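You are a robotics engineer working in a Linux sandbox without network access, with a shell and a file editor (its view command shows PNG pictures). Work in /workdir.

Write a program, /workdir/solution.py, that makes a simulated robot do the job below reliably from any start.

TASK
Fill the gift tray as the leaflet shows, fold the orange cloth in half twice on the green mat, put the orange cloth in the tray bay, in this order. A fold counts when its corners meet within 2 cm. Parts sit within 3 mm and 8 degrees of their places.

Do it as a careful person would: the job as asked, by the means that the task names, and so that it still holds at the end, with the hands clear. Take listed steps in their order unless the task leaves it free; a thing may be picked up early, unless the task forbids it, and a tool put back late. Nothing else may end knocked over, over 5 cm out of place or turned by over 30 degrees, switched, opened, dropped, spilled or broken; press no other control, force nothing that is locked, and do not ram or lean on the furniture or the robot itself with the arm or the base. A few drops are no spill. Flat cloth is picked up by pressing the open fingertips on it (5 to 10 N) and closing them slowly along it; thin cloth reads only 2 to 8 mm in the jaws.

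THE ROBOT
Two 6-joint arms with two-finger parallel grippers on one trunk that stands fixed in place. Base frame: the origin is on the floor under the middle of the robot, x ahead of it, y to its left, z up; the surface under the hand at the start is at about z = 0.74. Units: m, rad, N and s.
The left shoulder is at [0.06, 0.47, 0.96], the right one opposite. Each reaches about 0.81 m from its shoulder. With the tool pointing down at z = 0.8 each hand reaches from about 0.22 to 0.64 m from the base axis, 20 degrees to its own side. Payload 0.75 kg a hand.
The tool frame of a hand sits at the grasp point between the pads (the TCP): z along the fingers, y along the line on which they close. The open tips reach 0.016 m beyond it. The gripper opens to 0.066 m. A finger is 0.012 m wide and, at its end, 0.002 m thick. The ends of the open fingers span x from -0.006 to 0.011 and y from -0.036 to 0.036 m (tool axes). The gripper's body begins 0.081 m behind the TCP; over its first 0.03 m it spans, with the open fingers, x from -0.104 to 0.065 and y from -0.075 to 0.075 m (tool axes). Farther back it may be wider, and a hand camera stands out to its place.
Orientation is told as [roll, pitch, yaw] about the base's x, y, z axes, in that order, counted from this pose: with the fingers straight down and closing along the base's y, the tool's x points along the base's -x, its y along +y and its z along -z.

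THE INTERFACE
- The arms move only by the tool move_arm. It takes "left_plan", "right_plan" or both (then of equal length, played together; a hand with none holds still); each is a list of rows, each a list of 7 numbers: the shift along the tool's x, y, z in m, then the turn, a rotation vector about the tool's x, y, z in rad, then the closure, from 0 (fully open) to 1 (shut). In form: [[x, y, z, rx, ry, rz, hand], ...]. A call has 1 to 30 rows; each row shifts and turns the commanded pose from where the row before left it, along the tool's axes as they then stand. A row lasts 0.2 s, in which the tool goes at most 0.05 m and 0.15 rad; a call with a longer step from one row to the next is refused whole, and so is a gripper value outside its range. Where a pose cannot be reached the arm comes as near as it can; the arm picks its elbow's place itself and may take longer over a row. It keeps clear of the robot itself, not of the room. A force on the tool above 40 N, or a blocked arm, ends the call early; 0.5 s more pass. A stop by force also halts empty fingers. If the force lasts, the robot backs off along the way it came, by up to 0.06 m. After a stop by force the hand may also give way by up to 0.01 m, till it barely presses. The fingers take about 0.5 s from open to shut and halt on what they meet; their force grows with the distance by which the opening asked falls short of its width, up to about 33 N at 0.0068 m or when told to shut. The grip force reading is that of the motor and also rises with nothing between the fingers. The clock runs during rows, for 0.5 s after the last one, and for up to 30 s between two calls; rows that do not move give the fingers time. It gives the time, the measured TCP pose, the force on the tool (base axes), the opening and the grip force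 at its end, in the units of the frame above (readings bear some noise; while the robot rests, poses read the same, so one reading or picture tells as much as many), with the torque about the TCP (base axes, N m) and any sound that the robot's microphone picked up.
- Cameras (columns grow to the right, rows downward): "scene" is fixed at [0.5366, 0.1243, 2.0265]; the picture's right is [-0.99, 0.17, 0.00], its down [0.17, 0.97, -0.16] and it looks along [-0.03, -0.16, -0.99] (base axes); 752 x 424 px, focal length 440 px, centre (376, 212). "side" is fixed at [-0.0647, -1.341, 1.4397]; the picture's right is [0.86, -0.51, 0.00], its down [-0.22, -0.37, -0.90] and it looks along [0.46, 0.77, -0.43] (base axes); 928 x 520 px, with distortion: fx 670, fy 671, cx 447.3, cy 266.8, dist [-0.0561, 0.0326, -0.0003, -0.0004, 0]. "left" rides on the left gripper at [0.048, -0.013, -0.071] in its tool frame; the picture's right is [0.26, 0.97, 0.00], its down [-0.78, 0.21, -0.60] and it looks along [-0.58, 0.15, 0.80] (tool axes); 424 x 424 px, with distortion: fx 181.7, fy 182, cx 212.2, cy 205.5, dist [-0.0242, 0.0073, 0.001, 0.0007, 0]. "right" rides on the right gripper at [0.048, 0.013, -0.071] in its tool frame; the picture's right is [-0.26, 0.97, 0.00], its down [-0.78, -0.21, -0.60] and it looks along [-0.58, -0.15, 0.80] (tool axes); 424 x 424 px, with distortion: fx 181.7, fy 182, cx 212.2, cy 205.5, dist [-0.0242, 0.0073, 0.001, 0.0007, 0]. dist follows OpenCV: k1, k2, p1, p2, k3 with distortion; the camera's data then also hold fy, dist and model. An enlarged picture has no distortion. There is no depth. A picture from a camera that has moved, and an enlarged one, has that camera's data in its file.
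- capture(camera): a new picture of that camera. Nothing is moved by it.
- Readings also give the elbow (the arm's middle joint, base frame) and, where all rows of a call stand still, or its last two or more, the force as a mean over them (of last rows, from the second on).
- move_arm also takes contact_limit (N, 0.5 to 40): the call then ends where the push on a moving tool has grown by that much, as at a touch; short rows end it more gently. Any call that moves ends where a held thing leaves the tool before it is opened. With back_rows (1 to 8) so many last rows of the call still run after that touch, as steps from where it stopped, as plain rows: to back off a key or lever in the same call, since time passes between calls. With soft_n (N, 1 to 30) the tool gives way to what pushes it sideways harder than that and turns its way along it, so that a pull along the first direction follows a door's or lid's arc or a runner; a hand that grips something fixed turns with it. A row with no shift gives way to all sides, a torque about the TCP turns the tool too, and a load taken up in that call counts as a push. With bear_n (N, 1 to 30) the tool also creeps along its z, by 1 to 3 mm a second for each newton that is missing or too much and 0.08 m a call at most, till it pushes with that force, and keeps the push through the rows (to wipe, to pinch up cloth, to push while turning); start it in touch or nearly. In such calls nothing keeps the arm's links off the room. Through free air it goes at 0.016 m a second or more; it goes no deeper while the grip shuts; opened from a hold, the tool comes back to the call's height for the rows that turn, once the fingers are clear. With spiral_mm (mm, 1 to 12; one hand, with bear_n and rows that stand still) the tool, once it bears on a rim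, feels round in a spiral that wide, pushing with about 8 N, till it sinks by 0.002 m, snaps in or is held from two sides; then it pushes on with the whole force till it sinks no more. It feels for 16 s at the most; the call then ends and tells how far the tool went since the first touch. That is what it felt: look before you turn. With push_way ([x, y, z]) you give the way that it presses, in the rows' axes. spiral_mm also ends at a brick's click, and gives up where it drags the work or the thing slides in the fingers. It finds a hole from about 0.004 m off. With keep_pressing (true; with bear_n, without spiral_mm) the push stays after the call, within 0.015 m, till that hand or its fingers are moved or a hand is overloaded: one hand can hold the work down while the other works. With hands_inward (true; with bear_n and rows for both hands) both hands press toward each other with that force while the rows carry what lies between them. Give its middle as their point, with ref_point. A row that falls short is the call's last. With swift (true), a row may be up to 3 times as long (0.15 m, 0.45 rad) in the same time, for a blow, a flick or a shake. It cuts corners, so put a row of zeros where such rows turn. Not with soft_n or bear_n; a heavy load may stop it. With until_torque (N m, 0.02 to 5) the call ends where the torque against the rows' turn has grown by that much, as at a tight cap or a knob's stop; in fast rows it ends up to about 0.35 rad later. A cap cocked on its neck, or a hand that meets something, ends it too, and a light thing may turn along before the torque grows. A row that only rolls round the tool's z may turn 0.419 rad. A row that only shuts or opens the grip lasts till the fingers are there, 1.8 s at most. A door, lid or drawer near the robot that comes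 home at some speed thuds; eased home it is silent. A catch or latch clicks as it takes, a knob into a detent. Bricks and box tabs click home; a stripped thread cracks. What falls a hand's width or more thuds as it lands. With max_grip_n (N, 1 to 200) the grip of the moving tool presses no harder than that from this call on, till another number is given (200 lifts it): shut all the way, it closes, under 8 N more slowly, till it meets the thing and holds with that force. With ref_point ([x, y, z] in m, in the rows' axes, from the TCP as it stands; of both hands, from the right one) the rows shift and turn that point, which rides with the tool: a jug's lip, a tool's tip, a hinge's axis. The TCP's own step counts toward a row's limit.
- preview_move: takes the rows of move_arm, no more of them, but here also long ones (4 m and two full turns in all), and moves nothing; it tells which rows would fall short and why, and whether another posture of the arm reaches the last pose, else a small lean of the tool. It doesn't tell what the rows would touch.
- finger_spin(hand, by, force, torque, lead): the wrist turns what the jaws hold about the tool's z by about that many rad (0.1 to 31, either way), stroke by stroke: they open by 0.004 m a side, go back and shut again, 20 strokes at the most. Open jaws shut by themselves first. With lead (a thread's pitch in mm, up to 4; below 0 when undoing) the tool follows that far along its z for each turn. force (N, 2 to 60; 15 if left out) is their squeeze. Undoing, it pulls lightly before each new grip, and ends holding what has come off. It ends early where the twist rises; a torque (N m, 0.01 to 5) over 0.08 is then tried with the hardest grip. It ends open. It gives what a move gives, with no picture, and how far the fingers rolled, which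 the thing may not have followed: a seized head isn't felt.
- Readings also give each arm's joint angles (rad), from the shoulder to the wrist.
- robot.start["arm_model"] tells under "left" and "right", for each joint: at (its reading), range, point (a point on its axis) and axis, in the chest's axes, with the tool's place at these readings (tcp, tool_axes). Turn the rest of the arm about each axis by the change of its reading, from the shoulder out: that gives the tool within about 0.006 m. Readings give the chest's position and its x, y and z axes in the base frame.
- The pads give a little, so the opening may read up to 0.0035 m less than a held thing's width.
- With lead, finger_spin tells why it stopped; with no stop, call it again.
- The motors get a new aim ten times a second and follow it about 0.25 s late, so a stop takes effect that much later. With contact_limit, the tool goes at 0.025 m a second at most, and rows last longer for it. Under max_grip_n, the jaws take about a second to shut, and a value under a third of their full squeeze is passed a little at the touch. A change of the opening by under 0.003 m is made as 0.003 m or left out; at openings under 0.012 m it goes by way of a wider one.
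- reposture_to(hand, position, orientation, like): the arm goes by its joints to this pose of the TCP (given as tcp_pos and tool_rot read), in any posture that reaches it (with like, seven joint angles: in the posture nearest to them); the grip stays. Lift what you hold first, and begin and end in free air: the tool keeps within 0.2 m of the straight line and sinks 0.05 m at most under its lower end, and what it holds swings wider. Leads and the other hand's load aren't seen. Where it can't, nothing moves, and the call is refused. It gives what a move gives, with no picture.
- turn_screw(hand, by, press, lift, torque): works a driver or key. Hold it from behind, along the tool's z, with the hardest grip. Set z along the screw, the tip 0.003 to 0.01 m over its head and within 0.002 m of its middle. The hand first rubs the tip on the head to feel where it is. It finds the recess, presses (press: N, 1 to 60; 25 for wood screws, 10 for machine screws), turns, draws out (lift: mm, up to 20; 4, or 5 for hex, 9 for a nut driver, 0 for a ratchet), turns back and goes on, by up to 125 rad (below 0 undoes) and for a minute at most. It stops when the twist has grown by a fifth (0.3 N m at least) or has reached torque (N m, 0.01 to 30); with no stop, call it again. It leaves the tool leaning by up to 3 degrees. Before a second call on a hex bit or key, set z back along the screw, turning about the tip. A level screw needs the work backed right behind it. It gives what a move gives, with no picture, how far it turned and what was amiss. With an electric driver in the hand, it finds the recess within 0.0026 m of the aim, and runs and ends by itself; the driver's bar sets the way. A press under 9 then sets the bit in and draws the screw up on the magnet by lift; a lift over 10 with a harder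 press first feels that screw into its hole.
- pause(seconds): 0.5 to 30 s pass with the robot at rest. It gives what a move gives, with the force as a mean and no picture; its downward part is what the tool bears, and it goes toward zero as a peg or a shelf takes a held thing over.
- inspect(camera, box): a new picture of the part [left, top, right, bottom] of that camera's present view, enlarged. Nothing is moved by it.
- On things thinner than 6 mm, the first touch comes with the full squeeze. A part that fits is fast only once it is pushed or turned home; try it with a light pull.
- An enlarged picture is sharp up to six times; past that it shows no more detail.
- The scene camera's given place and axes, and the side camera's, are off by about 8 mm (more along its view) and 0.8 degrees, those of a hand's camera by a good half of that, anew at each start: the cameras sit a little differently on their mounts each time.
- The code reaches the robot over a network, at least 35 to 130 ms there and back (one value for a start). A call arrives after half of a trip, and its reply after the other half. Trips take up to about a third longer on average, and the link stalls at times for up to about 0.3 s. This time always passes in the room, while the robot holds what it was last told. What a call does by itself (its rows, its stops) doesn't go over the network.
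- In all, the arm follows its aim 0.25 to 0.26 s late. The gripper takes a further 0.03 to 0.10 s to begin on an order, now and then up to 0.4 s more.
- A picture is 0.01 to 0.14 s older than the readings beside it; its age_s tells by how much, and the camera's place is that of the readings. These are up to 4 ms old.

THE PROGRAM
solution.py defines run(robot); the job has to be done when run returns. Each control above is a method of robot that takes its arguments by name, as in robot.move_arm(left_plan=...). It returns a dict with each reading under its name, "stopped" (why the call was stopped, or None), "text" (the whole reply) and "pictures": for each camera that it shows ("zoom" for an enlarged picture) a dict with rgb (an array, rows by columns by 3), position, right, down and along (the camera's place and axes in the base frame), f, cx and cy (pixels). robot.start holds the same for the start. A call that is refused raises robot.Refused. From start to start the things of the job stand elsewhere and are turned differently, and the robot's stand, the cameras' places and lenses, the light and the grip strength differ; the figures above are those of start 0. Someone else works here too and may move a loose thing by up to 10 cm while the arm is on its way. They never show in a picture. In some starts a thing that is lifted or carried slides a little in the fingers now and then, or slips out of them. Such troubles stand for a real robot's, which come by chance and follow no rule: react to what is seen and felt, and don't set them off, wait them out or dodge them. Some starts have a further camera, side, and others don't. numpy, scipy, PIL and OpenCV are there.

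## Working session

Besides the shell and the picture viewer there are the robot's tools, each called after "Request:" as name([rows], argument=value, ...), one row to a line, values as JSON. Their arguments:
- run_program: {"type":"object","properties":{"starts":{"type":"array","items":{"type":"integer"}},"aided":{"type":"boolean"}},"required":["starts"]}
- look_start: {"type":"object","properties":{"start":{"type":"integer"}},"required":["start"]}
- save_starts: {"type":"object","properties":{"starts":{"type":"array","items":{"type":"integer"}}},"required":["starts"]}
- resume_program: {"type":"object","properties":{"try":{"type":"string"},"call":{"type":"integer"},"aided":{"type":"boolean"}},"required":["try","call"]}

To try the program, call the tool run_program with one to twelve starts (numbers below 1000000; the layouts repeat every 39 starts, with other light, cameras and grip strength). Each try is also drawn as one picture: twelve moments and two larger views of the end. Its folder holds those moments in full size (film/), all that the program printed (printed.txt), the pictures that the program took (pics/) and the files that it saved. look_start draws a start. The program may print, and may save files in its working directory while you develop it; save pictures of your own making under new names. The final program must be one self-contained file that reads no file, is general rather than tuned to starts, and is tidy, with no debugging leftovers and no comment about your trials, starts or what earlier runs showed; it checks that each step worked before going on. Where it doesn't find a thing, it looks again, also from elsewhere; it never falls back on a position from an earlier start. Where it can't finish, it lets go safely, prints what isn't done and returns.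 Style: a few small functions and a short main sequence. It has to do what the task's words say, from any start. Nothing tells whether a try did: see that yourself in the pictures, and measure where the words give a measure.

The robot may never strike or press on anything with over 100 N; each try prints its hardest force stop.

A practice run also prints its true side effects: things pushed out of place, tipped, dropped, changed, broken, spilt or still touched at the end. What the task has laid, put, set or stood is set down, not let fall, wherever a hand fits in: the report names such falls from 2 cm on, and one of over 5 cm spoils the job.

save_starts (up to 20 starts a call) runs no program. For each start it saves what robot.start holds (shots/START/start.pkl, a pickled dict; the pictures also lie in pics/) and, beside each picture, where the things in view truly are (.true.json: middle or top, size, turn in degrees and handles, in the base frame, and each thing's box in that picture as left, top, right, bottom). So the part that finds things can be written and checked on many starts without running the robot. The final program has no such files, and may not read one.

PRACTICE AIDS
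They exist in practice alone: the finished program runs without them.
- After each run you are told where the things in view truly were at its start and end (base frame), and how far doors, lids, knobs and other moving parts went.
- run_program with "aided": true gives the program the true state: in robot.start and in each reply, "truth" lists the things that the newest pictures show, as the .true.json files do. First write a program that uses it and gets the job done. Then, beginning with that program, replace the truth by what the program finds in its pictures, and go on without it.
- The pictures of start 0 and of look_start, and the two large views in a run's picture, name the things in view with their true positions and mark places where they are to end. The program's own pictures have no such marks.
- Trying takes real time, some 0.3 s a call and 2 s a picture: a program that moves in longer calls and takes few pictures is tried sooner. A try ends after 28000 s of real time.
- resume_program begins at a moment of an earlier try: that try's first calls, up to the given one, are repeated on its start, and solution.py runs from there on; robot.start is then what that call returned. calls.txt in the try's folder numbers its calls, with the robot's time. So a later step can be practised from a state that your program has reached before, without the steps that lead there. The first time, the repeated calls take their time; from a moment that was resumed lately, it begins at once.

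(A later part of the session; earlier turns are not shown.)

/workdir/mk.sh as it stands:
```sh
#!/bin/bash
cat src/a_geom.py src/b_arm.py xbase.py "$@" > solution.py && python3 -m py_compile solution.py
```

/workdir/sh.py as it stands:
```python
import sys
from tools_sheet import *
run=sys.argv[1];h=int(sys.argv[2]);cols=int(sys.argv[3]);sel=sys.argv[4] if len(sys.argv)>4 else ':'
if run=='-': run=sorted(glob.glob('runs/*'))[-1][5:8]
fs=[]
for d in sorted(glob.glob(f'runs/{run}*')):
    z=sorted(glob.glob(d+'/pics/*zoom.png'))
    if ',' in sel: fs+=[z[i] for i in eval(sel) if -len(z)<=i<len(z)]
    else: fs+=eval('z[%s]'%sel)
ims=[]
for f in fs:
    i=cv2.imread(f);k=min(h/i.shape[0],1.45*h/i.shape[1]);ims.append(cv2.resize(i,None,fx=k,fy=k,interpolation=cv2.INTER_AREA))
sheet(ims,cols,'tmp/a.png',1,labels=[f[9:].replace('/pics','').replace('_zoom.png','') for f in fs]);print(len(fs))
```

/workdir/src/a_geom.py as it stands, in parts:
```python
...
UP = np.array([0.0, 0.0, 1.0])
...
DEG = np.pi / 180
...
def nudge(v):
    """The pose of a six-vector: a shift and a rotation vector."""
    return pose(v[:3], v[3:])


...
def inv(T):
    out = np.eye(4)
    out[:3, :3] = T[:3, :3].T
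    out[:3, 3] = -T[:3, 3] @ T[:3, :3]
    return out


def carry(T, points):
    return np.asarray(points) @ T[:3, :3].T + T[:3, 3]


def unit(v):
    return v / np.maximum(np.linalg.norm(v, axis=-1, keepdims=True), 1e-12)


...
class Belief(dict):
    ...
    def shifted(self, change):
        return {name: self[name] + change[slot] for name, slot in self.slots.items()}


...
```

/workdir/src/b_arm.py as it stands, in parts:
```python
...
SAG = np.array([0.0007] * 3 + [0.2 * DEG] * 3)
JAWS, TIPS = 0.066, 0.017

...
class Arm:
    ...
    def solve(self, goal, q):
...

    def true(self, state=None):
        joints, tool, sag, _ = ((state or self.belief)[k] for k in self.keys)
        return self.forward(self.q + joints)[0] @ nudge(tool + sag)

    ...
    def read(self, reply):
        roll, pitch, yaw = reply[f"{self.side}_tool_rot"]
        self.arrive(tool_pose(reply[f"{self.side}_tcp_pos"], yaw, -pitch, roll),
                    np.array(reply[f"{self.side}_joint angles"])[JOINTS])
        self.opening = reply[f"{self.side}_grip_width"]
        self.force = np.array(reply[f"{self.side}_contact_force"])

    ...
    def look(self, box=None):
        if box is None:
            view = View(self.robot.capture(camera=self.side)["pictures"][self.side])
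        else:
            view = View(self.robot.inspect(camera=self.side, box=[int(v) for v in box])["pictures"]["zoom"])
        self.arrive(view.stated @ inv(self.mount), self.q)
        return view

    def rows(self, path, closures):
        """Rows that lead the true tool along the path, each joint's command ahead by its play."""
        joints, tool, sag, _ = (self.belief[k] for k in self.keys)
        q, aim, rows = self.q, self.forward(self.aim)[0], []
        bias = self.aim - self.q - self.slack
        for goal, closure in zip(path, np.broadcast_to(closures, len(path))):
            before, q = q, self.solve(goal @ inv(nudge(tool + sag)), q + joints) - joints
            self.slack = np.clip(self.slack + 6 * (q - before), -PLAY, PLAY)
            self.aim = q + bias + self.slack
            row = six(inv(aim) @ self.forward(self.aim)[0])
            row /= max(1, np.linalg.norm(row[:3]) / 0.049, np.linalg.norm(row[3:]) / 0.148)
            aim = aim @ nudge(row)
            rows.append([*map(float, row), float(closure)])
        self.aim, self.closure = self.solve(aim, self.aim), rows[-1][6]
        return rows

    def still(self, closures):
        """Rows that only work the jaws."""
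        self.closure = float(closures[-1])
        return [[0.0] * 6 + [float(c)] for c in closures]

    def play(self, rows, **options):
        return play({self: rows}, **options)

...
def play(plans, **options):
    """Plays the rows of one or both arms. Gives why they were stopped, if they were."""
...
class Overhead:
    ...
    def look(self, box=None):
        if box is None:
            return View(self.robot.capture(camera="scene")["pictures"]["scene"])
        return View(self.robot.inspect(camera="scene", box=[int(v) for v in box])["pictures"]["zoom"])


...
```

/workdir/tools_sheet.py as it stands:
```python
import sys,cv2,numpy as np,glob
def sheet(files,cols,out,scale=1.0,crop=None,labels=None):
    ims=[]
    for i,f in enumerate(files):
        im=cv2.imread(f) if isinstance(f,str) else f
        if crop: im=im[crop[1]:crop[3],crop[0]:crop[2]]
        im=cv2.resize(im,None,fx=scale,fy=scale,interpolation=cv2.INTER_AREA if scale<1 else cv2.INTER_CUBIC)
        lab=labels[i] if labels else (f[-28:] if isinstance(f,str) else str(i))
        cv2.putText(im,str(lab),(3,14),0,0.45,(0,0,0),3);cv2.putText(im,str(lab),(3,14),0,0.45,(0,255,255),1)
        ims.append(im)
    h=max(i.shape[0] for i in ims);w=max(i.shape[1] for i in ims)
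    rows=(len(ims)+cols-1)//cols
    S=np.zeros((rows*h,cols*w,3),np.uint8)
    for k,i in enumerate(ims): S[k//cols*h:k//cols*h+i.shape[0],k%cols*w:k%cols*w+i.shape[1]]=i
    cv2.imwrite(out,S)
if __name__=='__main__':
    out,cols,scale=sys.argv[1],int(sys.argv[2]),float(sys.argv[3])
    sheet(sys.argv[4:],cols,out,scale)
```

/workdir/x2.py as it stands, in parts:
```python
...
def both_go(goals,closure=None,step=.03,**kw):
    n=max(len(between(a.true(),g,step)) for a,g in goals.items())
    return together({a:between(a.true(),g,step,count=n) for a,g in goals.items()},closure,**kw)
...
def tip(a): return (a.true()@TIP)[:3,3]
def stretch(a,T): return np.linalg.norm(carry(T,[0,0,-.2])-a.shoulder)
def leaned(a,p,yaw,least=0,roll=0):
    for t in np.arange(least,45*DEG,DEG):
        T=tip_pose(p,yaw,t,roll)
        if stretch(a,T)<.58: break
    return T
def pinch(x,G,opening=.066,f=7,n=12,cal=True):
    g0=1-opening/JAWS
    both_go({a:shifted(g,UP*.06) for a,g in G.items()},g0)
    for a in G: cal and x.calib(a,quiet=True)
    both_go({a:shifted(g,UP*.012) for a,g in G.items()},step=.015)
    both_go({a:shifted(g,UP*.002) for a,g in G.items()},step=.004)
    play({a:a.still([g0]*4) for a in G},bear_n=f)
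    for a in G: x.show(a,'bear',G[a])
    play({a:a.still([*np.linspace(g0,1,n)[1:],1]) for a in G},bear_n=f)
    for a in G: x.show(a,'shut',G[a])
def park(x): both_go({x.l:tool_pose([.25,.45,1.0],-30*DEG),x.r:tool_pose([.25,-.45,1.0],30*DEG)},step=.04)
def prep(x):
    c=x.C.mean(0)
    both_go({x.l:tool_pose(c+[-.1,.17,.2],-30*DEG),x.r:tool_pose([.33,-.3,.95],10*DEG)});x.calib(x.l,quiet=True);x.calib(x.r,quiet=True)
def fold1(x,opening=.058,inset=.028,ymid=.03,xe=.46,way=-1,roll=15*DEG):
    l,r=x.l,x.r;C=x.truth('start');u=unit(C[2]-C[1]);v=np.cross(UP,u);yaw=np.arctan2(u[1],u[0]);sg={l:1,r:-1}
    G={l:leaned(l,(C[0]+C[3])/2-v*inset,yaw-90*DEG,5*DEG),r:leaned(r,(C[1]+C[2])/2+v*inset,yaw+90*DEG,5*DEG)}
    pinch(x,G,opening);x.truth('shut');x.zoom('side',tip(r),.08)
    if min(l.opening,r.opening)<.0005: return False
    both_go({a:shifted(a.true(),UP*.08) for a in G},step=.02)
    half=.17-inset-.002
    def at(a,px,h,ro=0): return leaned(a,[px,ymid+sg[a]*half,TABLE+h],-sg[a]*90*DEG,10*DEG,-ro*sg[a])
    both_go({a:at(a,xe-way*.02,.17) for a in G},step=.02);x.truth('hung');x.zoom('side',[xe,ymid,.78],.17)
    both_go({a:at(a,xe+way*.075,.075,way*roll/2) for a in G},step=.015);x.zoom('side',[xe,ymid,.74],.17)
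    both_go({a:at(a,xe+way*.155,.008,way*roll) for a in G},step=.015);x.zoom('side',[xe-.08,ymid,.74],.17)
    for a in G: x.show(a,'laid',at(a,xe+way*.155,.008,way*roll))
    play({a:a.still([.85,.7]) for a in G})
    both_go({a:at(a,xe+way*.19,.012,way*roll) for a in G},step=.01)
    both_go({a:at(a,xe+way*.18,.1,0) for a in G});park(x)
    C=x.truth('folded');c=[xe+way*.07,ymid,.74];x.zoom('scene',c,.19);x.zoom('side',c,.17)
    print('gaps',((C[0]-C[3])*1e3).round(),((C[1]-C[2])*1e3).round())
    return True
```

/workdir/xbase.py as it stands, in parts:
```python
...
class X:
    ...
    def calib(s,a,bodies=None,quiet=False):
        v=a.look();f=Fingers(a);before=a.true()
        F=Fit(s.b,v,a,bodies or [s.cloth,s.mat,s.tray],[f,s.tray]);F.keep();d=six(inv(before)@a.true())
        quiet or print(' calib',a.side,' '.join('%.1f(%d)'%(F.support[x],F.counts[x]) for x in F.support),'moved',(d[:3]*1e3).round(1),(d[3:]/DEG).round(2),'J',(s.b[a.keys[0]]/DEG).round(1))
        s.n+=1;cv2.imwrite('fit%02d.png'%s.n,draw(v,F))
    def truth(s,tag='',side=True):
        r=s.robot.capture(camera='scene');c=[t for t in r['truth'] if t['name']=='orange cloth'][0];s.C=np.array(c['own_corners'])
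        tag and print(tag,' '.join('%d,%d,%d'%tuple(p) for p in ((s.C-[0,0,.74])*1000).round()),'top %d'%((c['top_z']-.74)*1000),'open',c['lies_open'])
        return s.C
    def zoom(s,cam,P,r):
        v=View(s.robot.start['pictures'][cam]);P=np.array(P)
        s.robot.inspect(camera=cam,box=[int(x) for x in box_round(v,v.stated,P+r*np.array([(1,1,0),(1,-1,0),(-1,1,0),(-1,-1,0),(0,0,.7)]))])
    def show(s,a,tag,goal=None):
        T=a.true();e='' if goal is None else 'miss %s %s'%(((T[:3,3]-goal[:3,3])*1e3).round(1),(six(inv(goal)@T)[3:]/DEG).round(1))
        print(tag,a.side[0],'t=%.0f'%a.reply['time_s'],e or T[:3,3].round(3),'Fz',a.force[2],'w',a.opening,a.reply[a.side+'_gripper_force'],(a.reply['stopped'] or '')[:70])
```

Request:
run_program(starts=[30,20,2], aided=true)

```text
start 30: the program ran to its end; ended at 15 s after 13 calls; force stops 0; side effects: gift cloth is still touched; picture: runs/014_start30/film.png
truly, at the start (base frame, m): incense stand middle [0.526, -0.207, 0.757], turned -169.0 degrees; blue powder jar middle [0.605, -0.418, 0.765], turned 145.0 degrees; brass bell middle [0.572, -0.301, 0.779], turned 139.0 degrees; green powder jar middle [0.358, -0.265, 0.765], turned -14.0 degrees; brass candlestick middle [0.279, -0.298, 0.763], turned -128.0 degrees; white candle middle [0.461, -0.225, 0.765], turned -2.0 degrees; stubby incense stick middle [0.427, -0.302, 0.758], turned 3.0 degrees; orange cloth middle [0.439, 0.009, 0.742], its own corners [[0.257, 0.16, 0.74], [0.282, -0.168, 0.74], [0.621, -0.144, 0.74], [0.596, 0.185, 0.74]], 100% lying open; green mat top [0.547, -0.18, 0.74], turned -90.0 degrees; tray bay top [0.365, -0.485, 0.745], turned -90.0 degrees; red-lined gift tray middle [0.396, -0.485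, 0.752], turned -90.0 degrees; leaflet middle [0.768, -0.468, 0.873], turned -82.0 degrees
truly, at the end (base frame, m): incense stand middle [0.526, -0.207, 0.757], turned -169.0 degrees; blue powder jar middle [0.605, -0.418, 0.765], turned 145.0 degrees; brass bell middle [0.572, -0.301, 0.779], turned 139.0 degrees; green powder jar middle [0.358, -0.265, 0.765], turned -14.0 degrees; brass candlestick middle [0.279, -0.298, 0.763], turned -128.0 degrees; white candle middle [0.461, -0.225, 0.765], turned -2.0 degrees; stubby incense stick middle [0.427, -0.302, 0.758], turned 3.0 degrees; orange cloth middle [0.439, 0.009, 0.743], its own corners [[0.29, 0.17, 0.74], [0.316, -0.169, 0.74], [0.588, -0.152, 0.74], [0.564, 0.187, 0.74]], 85% lying open; green mat top [0.547, -0.18, 0.74], turned -90.0 degrees; tray bay top [0.365, -0.485, 0.745], turned -90.0 degrees; red-lined gift tray middle [0.396, -0.485, 0.752], turned -90.0 degrees
start 257,160,0 282,-168,0 621,-144,0 596,185,0 top 17 open 1.0
bear l t=12 miss [ 3.  -4.3  0.4] [-0.3 -0.8  0. ] Fz 13.0 w 0.0582 1.1 
bear r t=12 miss [1.1 0.  0.6] [ 0.4 -0.4 -0.1] Fz 13.8 w 0.0582 1.4 
shut l t=15 miss [ 3.1 -6.4  0.6] [-0.4 -0.6 -0.1] Fz 9.3 w 0.0 25.2 
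shut r t=15 miss [-0.7  3.4  0.5] [ 0.5 -0.6 -0.1] Fz 8.9 w 0.0015 33.5 
shut 290,170,0 316,-169,0 588,-152,0 564,187,0 top 27 open 0.85

start 20: the program ran to its end; ended at 16 s after 13 calls; force stops 0; side effects: gift cloth is still touched; picture: runs/014_start20/film.png
truly, at the start (base frame, m): incense stand middle [0.441, -0.216, 0.757], turned 123.0 degrees; blue powder jar middle [0.556, -0.294, 0.765], turned 106.0 degrees; brass bell middle [0.447, -0.288, 0.779], turned -110.0 degrees; green powder jar middle [0.585, -0.22, 0.765], turned -39.0 degrees; brass candlestick middle [0.362, -0.216, 0.763], turned 79.0 degrees; white candle middle [0.36, -0.303, 0.765], turned -97.0 degrees; stubby incense stick middle [0.3, -0.198, 0.758], turned -62.0 degrees; orange cloth middle [0.436, 0.045, 0.742], its own corners [[0.227, 0.156, 0.74], [0.318, -0.161, 0.74], [0.645, -0.068, 0.74], [0.554, 0.25, 0.74]], 100% lying open; green mat top [0.547, -0.18, 0.74], turned -90.0 degrees; tray bay top [0.365, -0.485, 0.745], turned -90.0 degrees; red-lined gift tray middle [0.396, -0.485, 0.752], turned -90.0 degrees
truly, at the end (base frame, m): incense stand middle [0.441, -0.216, 0.757], turned 123.0 degrees; blue powder jar middle [0.556, -0.294, 0.765], turned 106.0 degrees; brass bell middle [0.447, -0.288, 0.779], turned -110.0 degrees; green powder jar middle [0.585, -0.22, 0.765], turned -39.0 degrees; brass candlestick middle [0.362, -0.216, 0.763], turned 79.0 degrees; white candle middle [0.36, -0.303, 0.765], turned -97.0 degrees; stubby incense stick middle [0.3, -0.198, 0.758], turned -62.0 degrees; orange cloth middle [0.436, 0.042, 0.743], its own corners [[0.248, 0.162, 0.74], [0.356, -0.16, 0.74], [0.613, -0.086,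 0.74], [0.527, 0.243, 0.74]], 86% lying open; green mat top [0.547, -0.18, 0.74], turned -90.0 degrees; tray bay top [0.365, -0.485, 0.745], turned -90.0 degrees; red-lined gift tray middle [0.396, -0.485, 0.752], turned -90.0 degrees; leaflet middle [0.764, -0.387, 0.873], turned -81.0 degrees
start 227,156,0 318,-161,0 645,-68,0 554,250,0 top 17 open 1.0
bear l t=11 miss [ 0.5 -1.3  0.8] [-0.1 -0.2  0.2] Fz 11.6 w 0.0656 0.0 
bear r t=11 miss [-0.2  0.3  0.3] [ 0.2 -0.4 -0.1] Fz 12.4 w 0.066 0.0 
shut l t=15 miss [ 4.9 -1.7  0.7] [-0.4 -1.1 -0.2] Fz 10.6 w 0.0 18.8 
shut r t=15 miss [0.4 2.5 0.8] [ 0.6 -0.7 -0.1] Fz 9.5 w 0.0 18.5 
shut 248,162,0 356,-160,0 613,-86,0 527,243,0 top 21 open 0.86

start 2: the program ran to its end; ended at 16 s after 13 calls; force stops 0; side effects: gift cloth is still touched; picture: runs/014_start2/film.png
truly, at the start (base frame, m): incense stand middle [0.601, -0.203, 0.757], turned -21.0 degrees; blue powder jar middle [0.372, -0.249, 0.765], turned -67.0 degrees; brass bell middle [0.476, -0.261, 0.779], turned 106.0 degrees; green powder jar middle [0.256, -0.228, 0.765], turned 7.0 degrees; brass candlestick middle [0.311, -0.165, 0.763], turned -98.0 degrees; white candle middle [0.548, -0.214, 0.765], turned -125.0 degrees; stubby incense stick middle [0.307, -0.244, 0.758], turned 132.0 degrees; orange cloth middle [0.407, 0.073, 0.742], its own corners [[0.226, 0.225, 0.74], [0.249, -0.104, 0.74], [0.588, -0.081, 0.74], [0.565, 0.249, 0.74]], 100% lying open; green mat top [0.547, -0.13, 0.74], turned -90.0 degrees; tray bay top [0.365, -0.435, 0.745], turned -90.0 degrees; red-lined gift tray middle [0.396, -0.435, 0.752], turned -90.0 degrees
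truly, at the end (base frame, m): incense stand middle [0.601, -0.203, 0.757], turned -21.0 degrees; blue powder jar middle [0.372, -0.249, 0.765], turned -67.0 degrees; brass bell middle [0.476, -0.261, 0.779], turned 106.0 degrees; green powder jar middle [0.256, -0.228, 0.765], turned 7.0 degrees; brass candlestick middle [0.311, -0.165, 0.763], turned -98.0 degrees; white candle middle [0.548, -0.214, 0.765], turned -125.0 degrees; stubby incense stick middle [0.307, -0.244, 0.758], turned 132.0 degrees; orange cloth middle [0.411, 0.074, 0.743], its own corners [[0.26, 0.234, 0.74], [0.282, -0.105, 0.74], [0.574, -0.081, 0.74], [0.531, 0.256, 0.74]], 87% lying open; green mat top [0.547, -0.13, 0.74], turned -90.0 degrees; tray bay top [0.365, -0.435, 0.745], turned -90.0 degrees; red-lined gift tray middle [0.396, -0.435, 0.752], turned -90.0 degrees
start 226,225,0 249,-104,0 588,-81,0 565,249,0 top 17 open 1.0
bear l t=12 miss [ 1.1 -2.5  0.6] [-0.4 -0.2 -0.1] Fz 13.5 w 0.0584 1.6 
bear r t=12 miss [2.4 3.6 1.6] [ 0.5 -0.7 -0.3] Fz 12.0 w 0.0584 0.7 
shut l t=15 miss [ 1.8 -7.7  0.8] [-0.5 -0.7 -0. ] Fz 9.6 w 0.0 25.1 
shut r t=15 miss [2.1 6.4 1.6] [ 0.6 -0.8 -0.3] Fz 9.3 w 0.0 25.9 
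shut 260,234,0 282,-105,0 574,-81,0 531,256,0 top 25 open 0.87
```

```bash
cd /workdir && python3 sh.py - 300 4 0,1,2,3,4,5
```

```text
3
```

View /workdir/tmp/a.png

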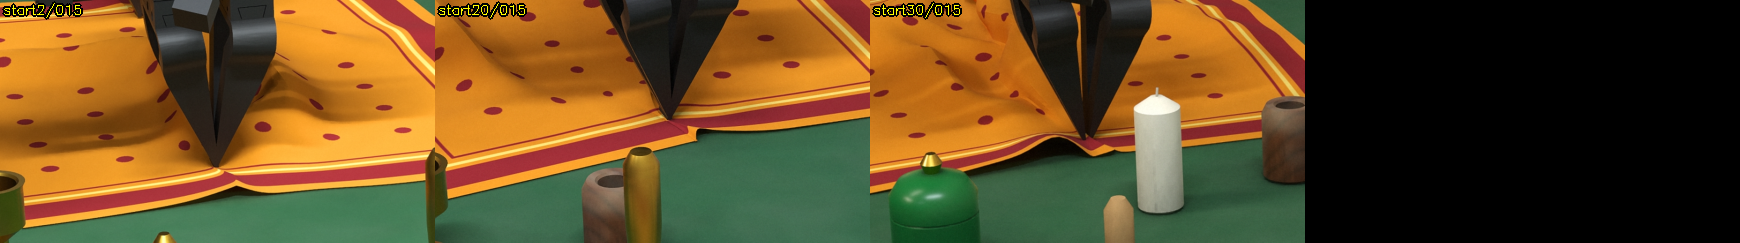

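View /workdir/runs/014_start30/film.png

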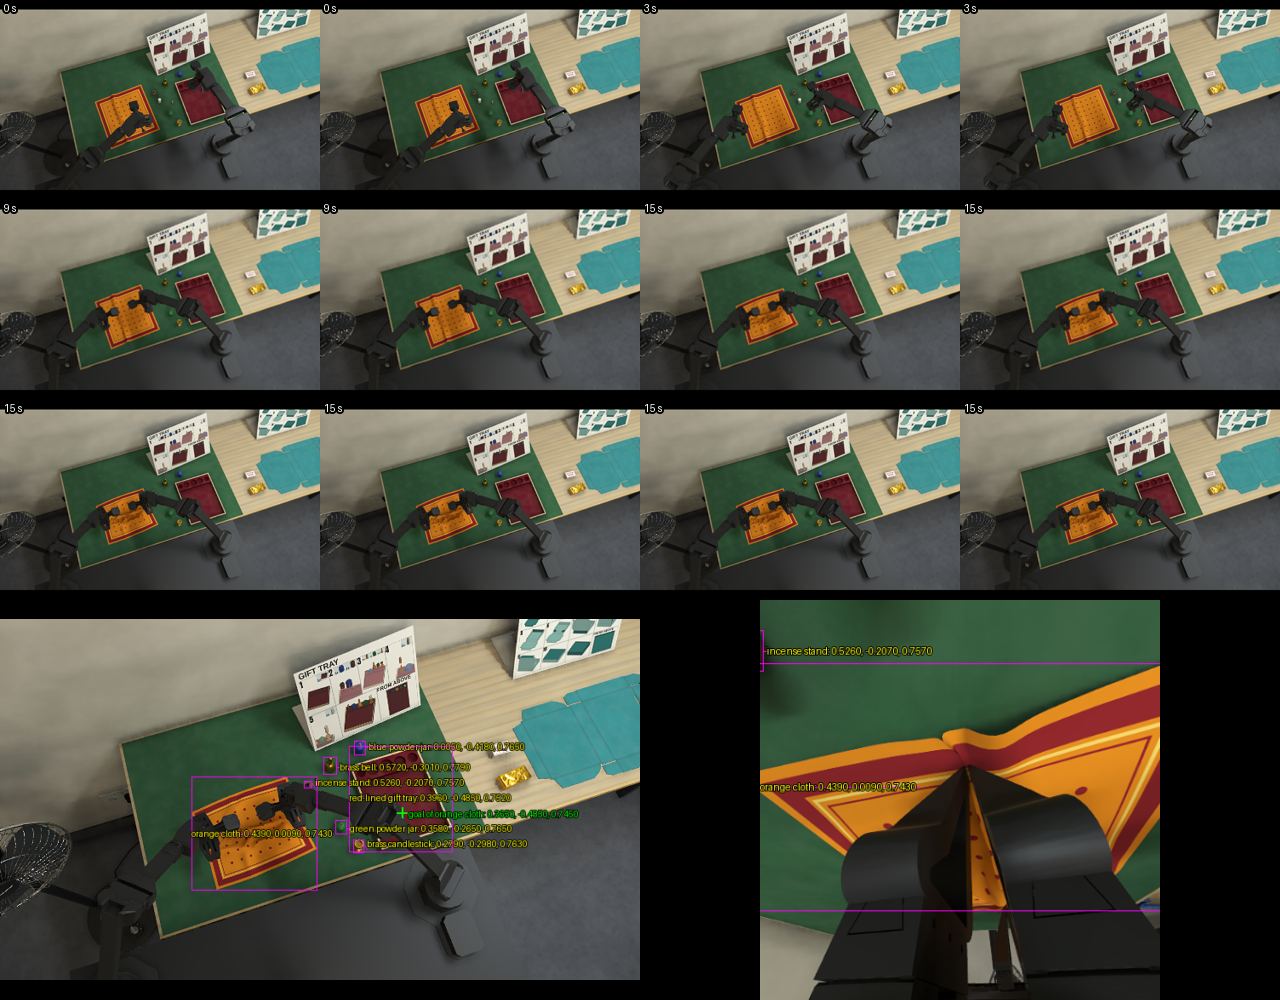

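```bash
cd /workdir && cat > x6r.py <<'EOF'
def ws(G): return ' '.join('%.1f/%.0f'%(a.opening*1e3,a.reply[a.side+'_gripper_force']) for a in G)
def down(x,G,g0):
    both_go({a:shifted(g,UP*.04) for a,g in G.items()},g0)
    both_go({a:shifted(g,UP*.012) for a,g in G.items()},step=.015)
    both_go({a:shifted(g,UP*.002) for a,g in G.items()},step=.004)
def close(G,g,n,**kw):
    play({a:a.still(np.linspace(a.closure,g,n+1)[1:]) for a in G},**kw)
def test(x,G,kind):
    down(x,G,0)
    if kind=='slow':
        close(G,0,4,bear_n=6);close(G,1,30,bear_n=6)
    if kind=='light':
        close(G,0,6,bear_n=2);close(G,1,12,bear_n=2)
    if kind=='hard':
        close(G,0,4,bear_n=14);close(G,1,12,bear_n=14)
    if kind=='two':
        close(G,0,4,bear_n=6);close(G,.5,6,bear_n=6);H={a:a.true() for a in G}
        both_go({a:shifted(H[a],UP*.008) for a in G},step=.004);x.zoom('side',tip(x.r),.05)
        both_go({a:shifted(H[a],UP*.001) for a in G},step=.004)
        close(G,.5,3,bear_n=5);close(G,1,6,bear_n=5)
    if kind=='retry':
        close(G,0,4,bear_n=6);close(G,.85,10,bear_n=6);H={a:a.true() for a in G}
        both_go({a:shifted(H[a],UP*.025) for a in G},step=.008);close(G,.4,2);x.zoom('side',tip(x.r)-UP*.02,.05)
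        both_go({a:shifted(H[a],UP*.003) for a in G},step=.006);close(G,1,6)
    F=[a.force[2] for a in G];w=ws(G);x.zoom('side',tip(x.r),.05)
    both_go({a:shifted(a.true(),UP*.04) for a in G},step=.015);print('RESULT',kind,'Fz',F,w,'->',ws(G));x.zoom('side',tip(x.r)-UP*.03,.05)
    both_go({a:shifted(G[a],UP*.008) for a in G},step=.015);close(G,.5,2);both_go({a:shifted(G[a],UP*.08) for a in G})
def run(robot):
    x=X(robot);prep(x);l,r=x.l,x.r
    V={30:['two','light','slow'],20:['retry','hard','two'],2:['light','retry','slow'],15:['slow','two','hard']}[x.id]
    for k,kind in enumerate(V):
        C=x.truth();u=unit(C[2]-C[1]+C[3]-C[0]);v=np.cross(UP,u);yaw=np.arctan2(u[1],u[0])
        L,R=[((C[0]+C[3])/2,(C[1]+C[2])/2),(C[0]+u*.057,C[1]+u*.057),(C[3]-u*.057,C[2]-u*.057)][k]
        G={l:leaned(l,L-v*.028,yaw-90*DEG,0),r:leaned(r,R+v*.028,yaw+90*DEG,0)}
        both_go({a:shifted(g,UP*.07) for a,g in G.items()},0)
        if k==0:
            for a in G: x.calib(a,quiet=True)
        test(x,G,kind)
EOF
./mk.sh x2.py x6r.py
```

```text
(no output)
```

Request:
run_program(starts=[30,20,2,15], aided=true)

```text
start 30: the program ran to its end; ended at 84 s after 49 calls; force stops 0; side effects: none; picture: runs/015_start30/film.png
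truly, at the start (base frame, m): incense stand middle [0.526, -0.207, 0.757], turned -169.0 degrees; blue powder jar middle [0.605, -0.418, 0.765], turned 145.0 degrees; brass bell middle [0.572, -0.301, 0.779], turned 139.0 degrees; green powder jar middle [0.358, -0.265, 0.765], turned -14.0 degrees; brass candlestick middle [0.279, -0.298, 0.763], turned -128.0 degrees; white candle middle [0.461, -0.225, 0.765], turned -2.0 degrees; stubby incense stick middle [0.427, -0.302, 0.758], turned 3.0 degrees; orange cloth middle [0.439, 0.009, 0.742], its own corners [[0.257, 0.16, 0.74], [0.282, -0.168, 0.74], [0.621, -0.144, 0.74], [0.596, 0.185, 0.74]], 100% lying open; green mat top [0.547, -0.18, 0.74], turned -90.0 degrees; tray bay top [0.365, -0.485, 0.745], turned -90.0 degrees; red-lined gift tray middle [0.396, -0.485, 0.752], turned -90.0 degrees; leaflet middle [0.768, -0.468, 0.873], turned -82.0 degrees
truly, at the end (base frame, m): incense stand middle [0.526, -0.207, 0.757], turned -169.0 degrees; blue powder jar middle [0.605, -0.418, 0.765], turned 145.0 degrees; brass bell middle [0.572, -0.301, 0.779], turned 139.0 degrees; green powder jar middle [0.358, -0.265, 0.765], turned -14.0 degrees; brass candlestick middle [0.279, -0.298, 0.763], turned -128.0 degrees; white candle middle [0.461, -0.225, 0.765], turned -2.0 degrees; stubby incense stick middle [0.427, -0.302, 0.758], turned 3.0 degrees; orange cloth middle [0.461, -0.008, 0.745], its own corners [[0.348, 0.156, 0.74], [0.375, -0.168, 0.74], [0.546, -0.166, 0.756], [0.576, 0.147, 0.74]], 62% lying open; green mat top [0.547, -0.18, 0.74], turned -90.0 degrees; tray bay top [0.365, -0.485, 0.745], turned -90.0 degrees; red-lined gift tray middle [0.396, -0.485, 0.752], turned -90.0 degrees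; leaflet middle [0.768, -0.468, 0.873], turned -82.0 degrees
RESULT two Fz [np.float64(8.1), np.float64(8.0)] 0.0/18 0.0/26 -> 0.0/18 0.0/26
RESULT light Fz [np.float64(4.8), np.float64(6.8)] 0.0/26 1.8/33 -> 0.0/26 1.8/33
RESULT slow Fz [np.float64(9.4), np.float64(10.2)] 1.5/0 1.8/33 -> 0.0/25 1.8/33

start 20: the program ran to its end; ended at 94 s after 55 calls; force stops 0; side effects: none; picture: runs/015_start20/film.png
truly, at the start (base frame, m): incense stand middle [0.441, -0.216, 0.757], turned 123.0 degrees; blue powder jar middle [0.556, -0.294, 0.765], turned 106.0 degrees; brass bell middle [0.447, -0.288, 0.779], turned -110.0 degrees; green powder jar middle [0.585, -0.22, 0.765], turned -39.0 degrees; brass candlestick middle [0.362, -0.216, 0.763], turned 79.0 degrees; white candle middle [0.36, -0.303, 0.765], turned -97.0 degrees; stubby incense stick middle [0.3, -0.198, 0.758], turned -62.0 degrees; orange cloth middle [0.436, 0.045, 0.742], its own corners [[0.227, 0.156, 0.74], [0.318, -0.161, 0.74], [0.645, -0.068, 0.74], [0.554, 0.25, 0.74]], 100% lying open; green mat top [0.547, -0.18, 0.74], turned -90.0 degrees; tray bay top [0.365, -0.485, 0.745], turned -90.0 degrees; red-lined gift tray middle [0.396, -0.485, 0.752], turned -90.0 degrees
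truly, at the end (base frame, m): incense stand middle [0.441, -0.216, 0.757], turned 123.0 degrees; blue powder jar middle [0.556, -0.294, 0.765], turned 106.0 degrees; brass bell middle [0.447, -0.288, 0.779], turned -110.0 degrees; green powder jar middle [0.585, -0.22, 0.765], turned -39.0 degrees; brass candlestick middle [0.268, -0.282, 0.755], turned 135.0 degrees; white candle middle [0.36, -0.303, 0.765], turned -97.0 degrees; stubby incense stick middle [0.3, -0.198, 0.758], turned -62.0 degrees; orange cloth middle [0.442, 0.05, 0.745], its own corners [[0.309, 0.175, 0.74], [0.394, -0.132, 0.74], [0.63, -0.051, 0.74], [0.462, 0.238, 0.74]], 66% lying open; green mat top [0.547, -0.18, 0.74], turned -90.0 degrees; tray bay top [0.365, -0.485, 0.745], turned -90.0 degrees; leaflet middle [0.764, -0.387, 0.873], turned -81.0 degrees; red-lined gift tray middle [0.396, -0.485, 0.752], turned -90.0 degrees
RESULT retry Fz [np.float64(2.2), np.float64(3.2)] 0.0/17 1.6/24 -> 0.0/17 1.6/24
RESULT hard Fz [np.float64(16.6), np.float64(15.1)] 4.0/2 2.8/3 -> 1.8/24 1.6/24
RESULT two Fz [np.float64(8.8), np.float64(6.4)] 0.0/19 0.0/17 -> 0.0/19 0.0/17

start 2: the program ran to its end; ended at 70 s after 49 calls; force stops 0; side effects: none; picture: runs/015_start2/film.png
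truly, at the start (base frame, m): incense stand middle [0.601, -0.203, 0.757], turned -21.0 degrees; blue powder jar middle [0.372, -0.249, 0.765], turned -67.0 degrees; brass bell middle [0.476, -0.261, 0.779], turned 106.0 degrees; green powder jar middle [0.256, -0.228, 0.765], turned 7.0 degrees; brass candlestick middle [0.311, -0.165, 0.763], turned -98.0 degrees; white candle middle [0.548, -0.214, 0.765], turned -125.0 degrees; stubby incense stick middle [0.307, -0.244, 0.758], turned 132.0 degrees; orange cloth middle [0.407, 0.073, 0.742], its own corners [[0.226, 0.225, 0.74], [0.249, -0.104, 0.74], [0.588, -0.081, 0.74], [0.565, 0.249, 0.74]], 100% lying open; green mat top [0.547, -0.13, 0.74], turned -90.0 degrees; tray bay top [0.365, -0.435, 0.745], turned -90.0 degrees; red-lined gift tray middle [0.396, -0.435, 0.752], turned -90.0 degrees
truly, at the end (base frame, m): incense stand middle [0.601, -0.203, 0.757], turned -21.0 degrees; blue powder jar middle [0.372, -0.249, 0.765], turned -67.0 degrees; brass bell middle [0.476, -0.261, 0.779], turned 106.0 degrees; green powder jar middle [0.256, -0.228, 0.765], turned 7.0 degrees; brass candlestick middle [0.311, -0.165, 0.763], turned -98.0 degrees; white candle middle [0.548, -0.214, 0.765], turned -125.0 degrees; stubby incense stick middle [0.307, -0.244, 0.758], turned 132.0 degrees; orange cloth middle [0.431, 0.078, 0.744], its own corners [[0.294, 0.224, 0.74], [0.35, -0.092, 0.74], [0.546, -0.078, 0.74], [0.518, 0.245, 0.74]], 63% lying open; green mat top [0.547, -0.13, 0.74], turned -90.0 degrees; tray bay top [0.365, -0.435, 0.745], turned -90.0 degrees; red-lined gift tray middle [0.396, -0.435, 0.752], turned -90.0 degrees; leaflet middle [0.789, -0.344, 0.873], turned -88.0 degrees
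RESULT light Fz [np.float64(6.0), np.float64(6.1)] 1.8/33 1.4/33 -> 1.4/33 0.0/26
RESULT retry Fz [np.float64(1.6), np.float64(1.7)] 0.0/25 0.0/26 -> 0.0/24 0.0/26
RESULT slow Fz [np.float64(9.4), np.float64(8.6)] 1.8/33 1.8/33 -> 1.8/33 1.8/34

start 15: the program ran to its end; ended at 70 s after 49 calls; force stops 0; side effects: none; picture: runs/015_start15/film.png
truly, at the start (base frame, m): incense stand middle [0.546, -0.187, 0.757], turned 12.0 degrees; blue powder jar middle [0.389, -0.192, 0.765], turned -138.0 degrees; brass bell middle [0.647, -0.26, 0.779], turned -146.0 degrees; green powder jar middle [0.542, -0.258, 0.765], turned -66.0 degrees; brass candlestick middle [0.369, -0.274, 0.763], turned 18.0 degrees; white candle middle [0.29, -0.215, 0.765], turned 85.0 degrees; stubby incense stick middle [0.472, -0.289, 0.758], turned -131.0 degrees; orange cloth middle [0.448, 0.077, 0.742], its own corners [[0.265, 0.227, 0.74], [0.292, -0.102, 0.74], [0.631, -0.074, 0.74], [0.603, 0.255, 0.74]], 100% lying open; green mat top [0.597, -0.13, 0.74], turned -90.0 degrees; tray bay top [0.415, -0.435, 0.745], turned -90.0 degrees; red-lined gift tray middle [0.446, -0.435, 0.752], turned -90.0 degrees
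truly, at the end (base frame, m): incense stand middle [0.546, -0.187, 0.757], turned 12.0 degrees; blue powder jar middle [0.389, -0.192, 0.765], turned -138.0 degrees; brass bell middle [0.647, -0.26, 0.779], turned -146.0 degrees; green powder jar middle [0.542, -0.258, 0.765], turned -66.0 degrees; brass candlestick middle [0.369, -0.274, 0.763], turned 18.0 degrees; white candle middle [0.29, -0.215, 0.765], turned 85.0 degrees; stubby incense stick middle [0.472, -0.289, 0.758], turned -131.0 degrees; orange cloth middle [0.465, 0.068, 0.744], its own corners [[0.372, 0.227, 0.74], [0.368, -0.099, 0.741], [0.569, -0.081, 0.74], [0.544, 0.221, 0.74]], 59% lying open; green mat top [0.597, -0.13, 0.74], turned -90.0 degrees; tray bay top [0.415, -0.435, 0.745], turned -90.0 degrees; leaflet middle [0.832, -0.195, 0.873], turned -93.0 degrees; red-lined gift tray middle [0.446, -0.435, 0.752], turned -90.0 degrees
RESULT slow Fz [np.float64(8.5), np.float64(10.1)] 1.9/24 1.9/23 -> 1.7/24 1.9/24
RESULT two Fz [np.float64(8.0), np.float64(8.7)] 0.0/19 1.7/24 -> 0.0/19 1.7/24
RESULT hard Fz [np.float64(15.1), np.float64(17.5)] 1.7/24 1.9/24 -> 0.0/19 1.9/24
```

```bash
cd /workdir && python3 sh.py - 215 6
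```

```text
29
```

View /workdir/tmp/a.png

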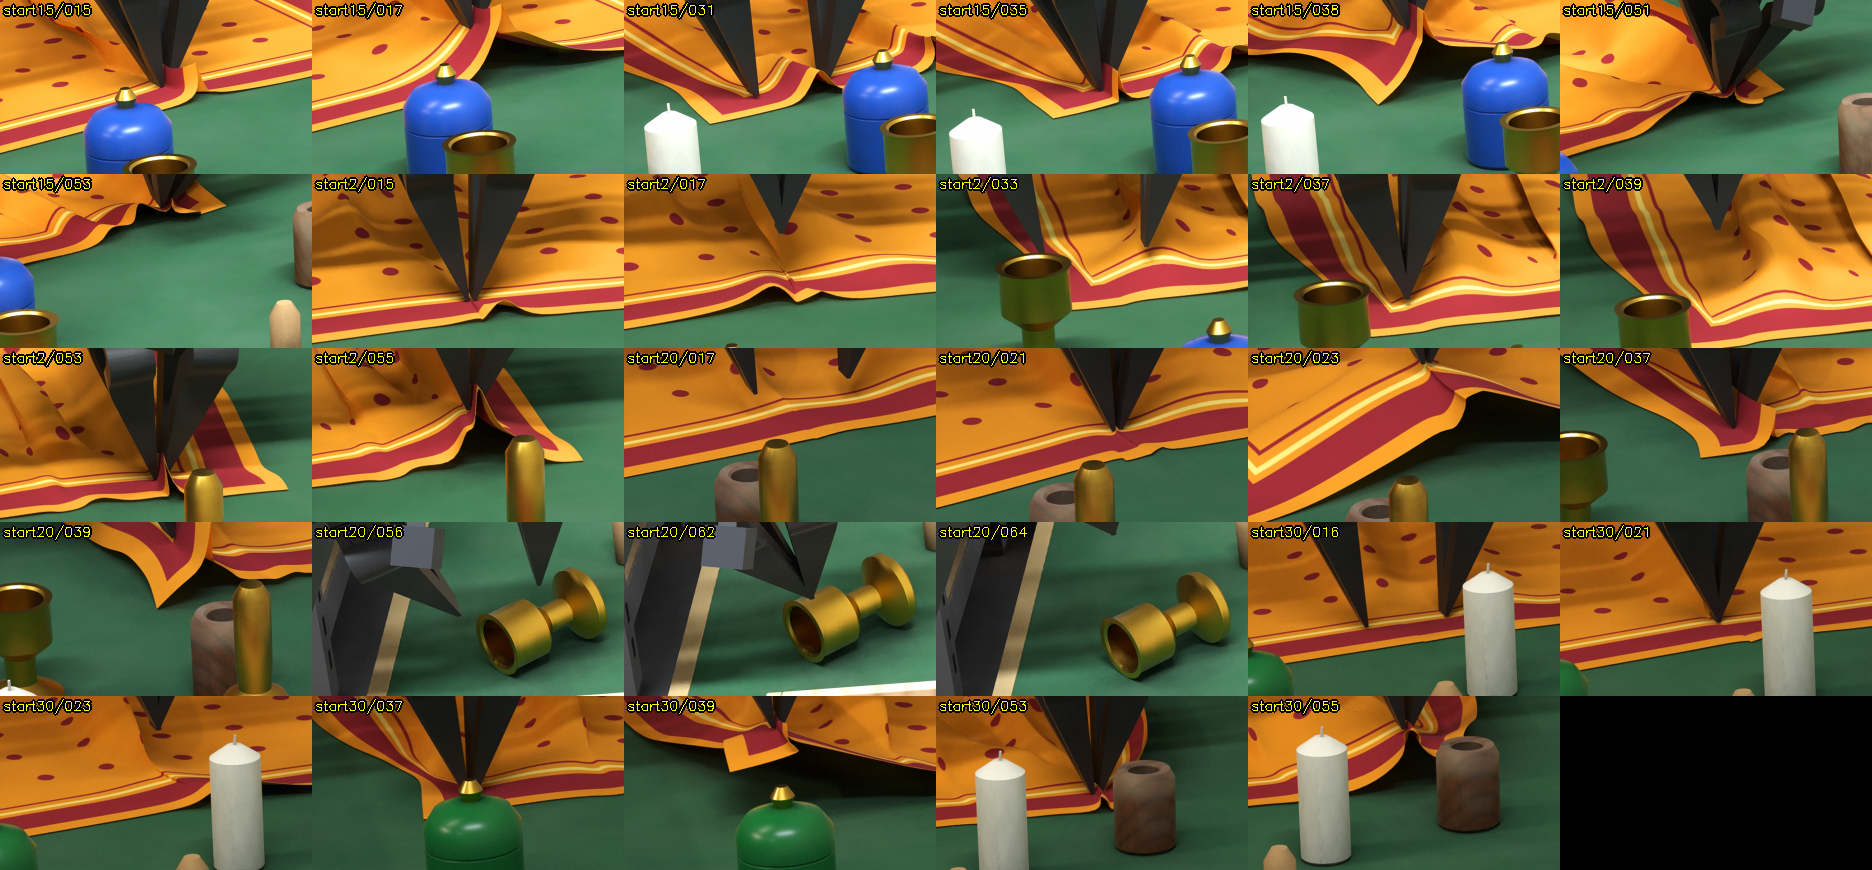

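```bash
cd /workdir && python3 - <<'EOF'
s=open('src/b_arm.py').read()
s=s.replace('''            before, q = q, self.solve(goal @ inv(nudge(tool + sag)), q + joints) - joints
''','''            goal = goal @ inv(nudge(tool + sag))
            goal = shifted(goal, -max(self.stretch(goal) - REACH, 0) * unit(self.wrist(goal) - self.shoulder))
            before, q = q, self.solve(goal, q + joints) - joints
''')
s=s.replace('''    def true(self, state=None):''','''    def wrist(self, T):
        return carry(T @ inv(self.home), self.pivots[4])

    def stretch(self, T):
        """How far the wrist is from the shoulder with the tool at T."""
        return np.linalg.norm(self.wrist(T) - self.shoulder)

    def true(self, state=None):''')
s=s.replace("JAWS, TIPS = 0.066, 0.017","JAWS, TIPS, REACH = 0.066, 0.017, 0.597")
open('src/b_arm.py','w').write(s)
s=open('x2.py').read()
s=s.replace("def stretch(a,T): return np.linalg.norm(carry(T,[0,0,-.2])-a.shoulder)\n","").replace("stretch(a,T)","a.stretch(T)")
s=s.replace('''    play({a:a.still([g0]*4) for a in G},bear_n=f)
    for a in G: x.show(a,'bear',G[a])
    play({a:a.still([*np.linspace(g0,1,n)[1:],1]) for a in G},bear_n=f)
''','''    play({a:a.still([g0]*4+[*np.repeat(g0+np.arange(1,7)*.05,dwell)]) for a in G},bear_n=f)
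    play({a:a.still([*np.linspace(g0+.3,1,n)[1:],1]) for a in G},bear_n=f)
''').replace("f=7,n=12,cal=True","f=7,n=12,cal=True,dwell=3")
s=s.replace("def fold1(x,opening=.058,","def fold1(x,f=6,opening=.066,").replace("pinch(x,G,opening);x.truth('shut');x.zoom('side',tip(r),.08)","pinch(x,G,opening,f);x.truth('shut');r.look([106,106,318,318]);l.look([106,106,318,318])")
open('x2.py','w').write(s)
EOF
cat > x5r.py <<'EOF'
def run(robot):
    x=X(robot);prep(x)
    V={30:dict(),20:dict(inset=.014),2:dict(way=1,xe=.3,ymid=.06,inset=.042),15:dict(inset=.02,f=9,ymid=.06)}[x.id]
    fold1(x,**V)
EOF
./mk.sh x2.py x5r.py
```

```text
(no output)
```

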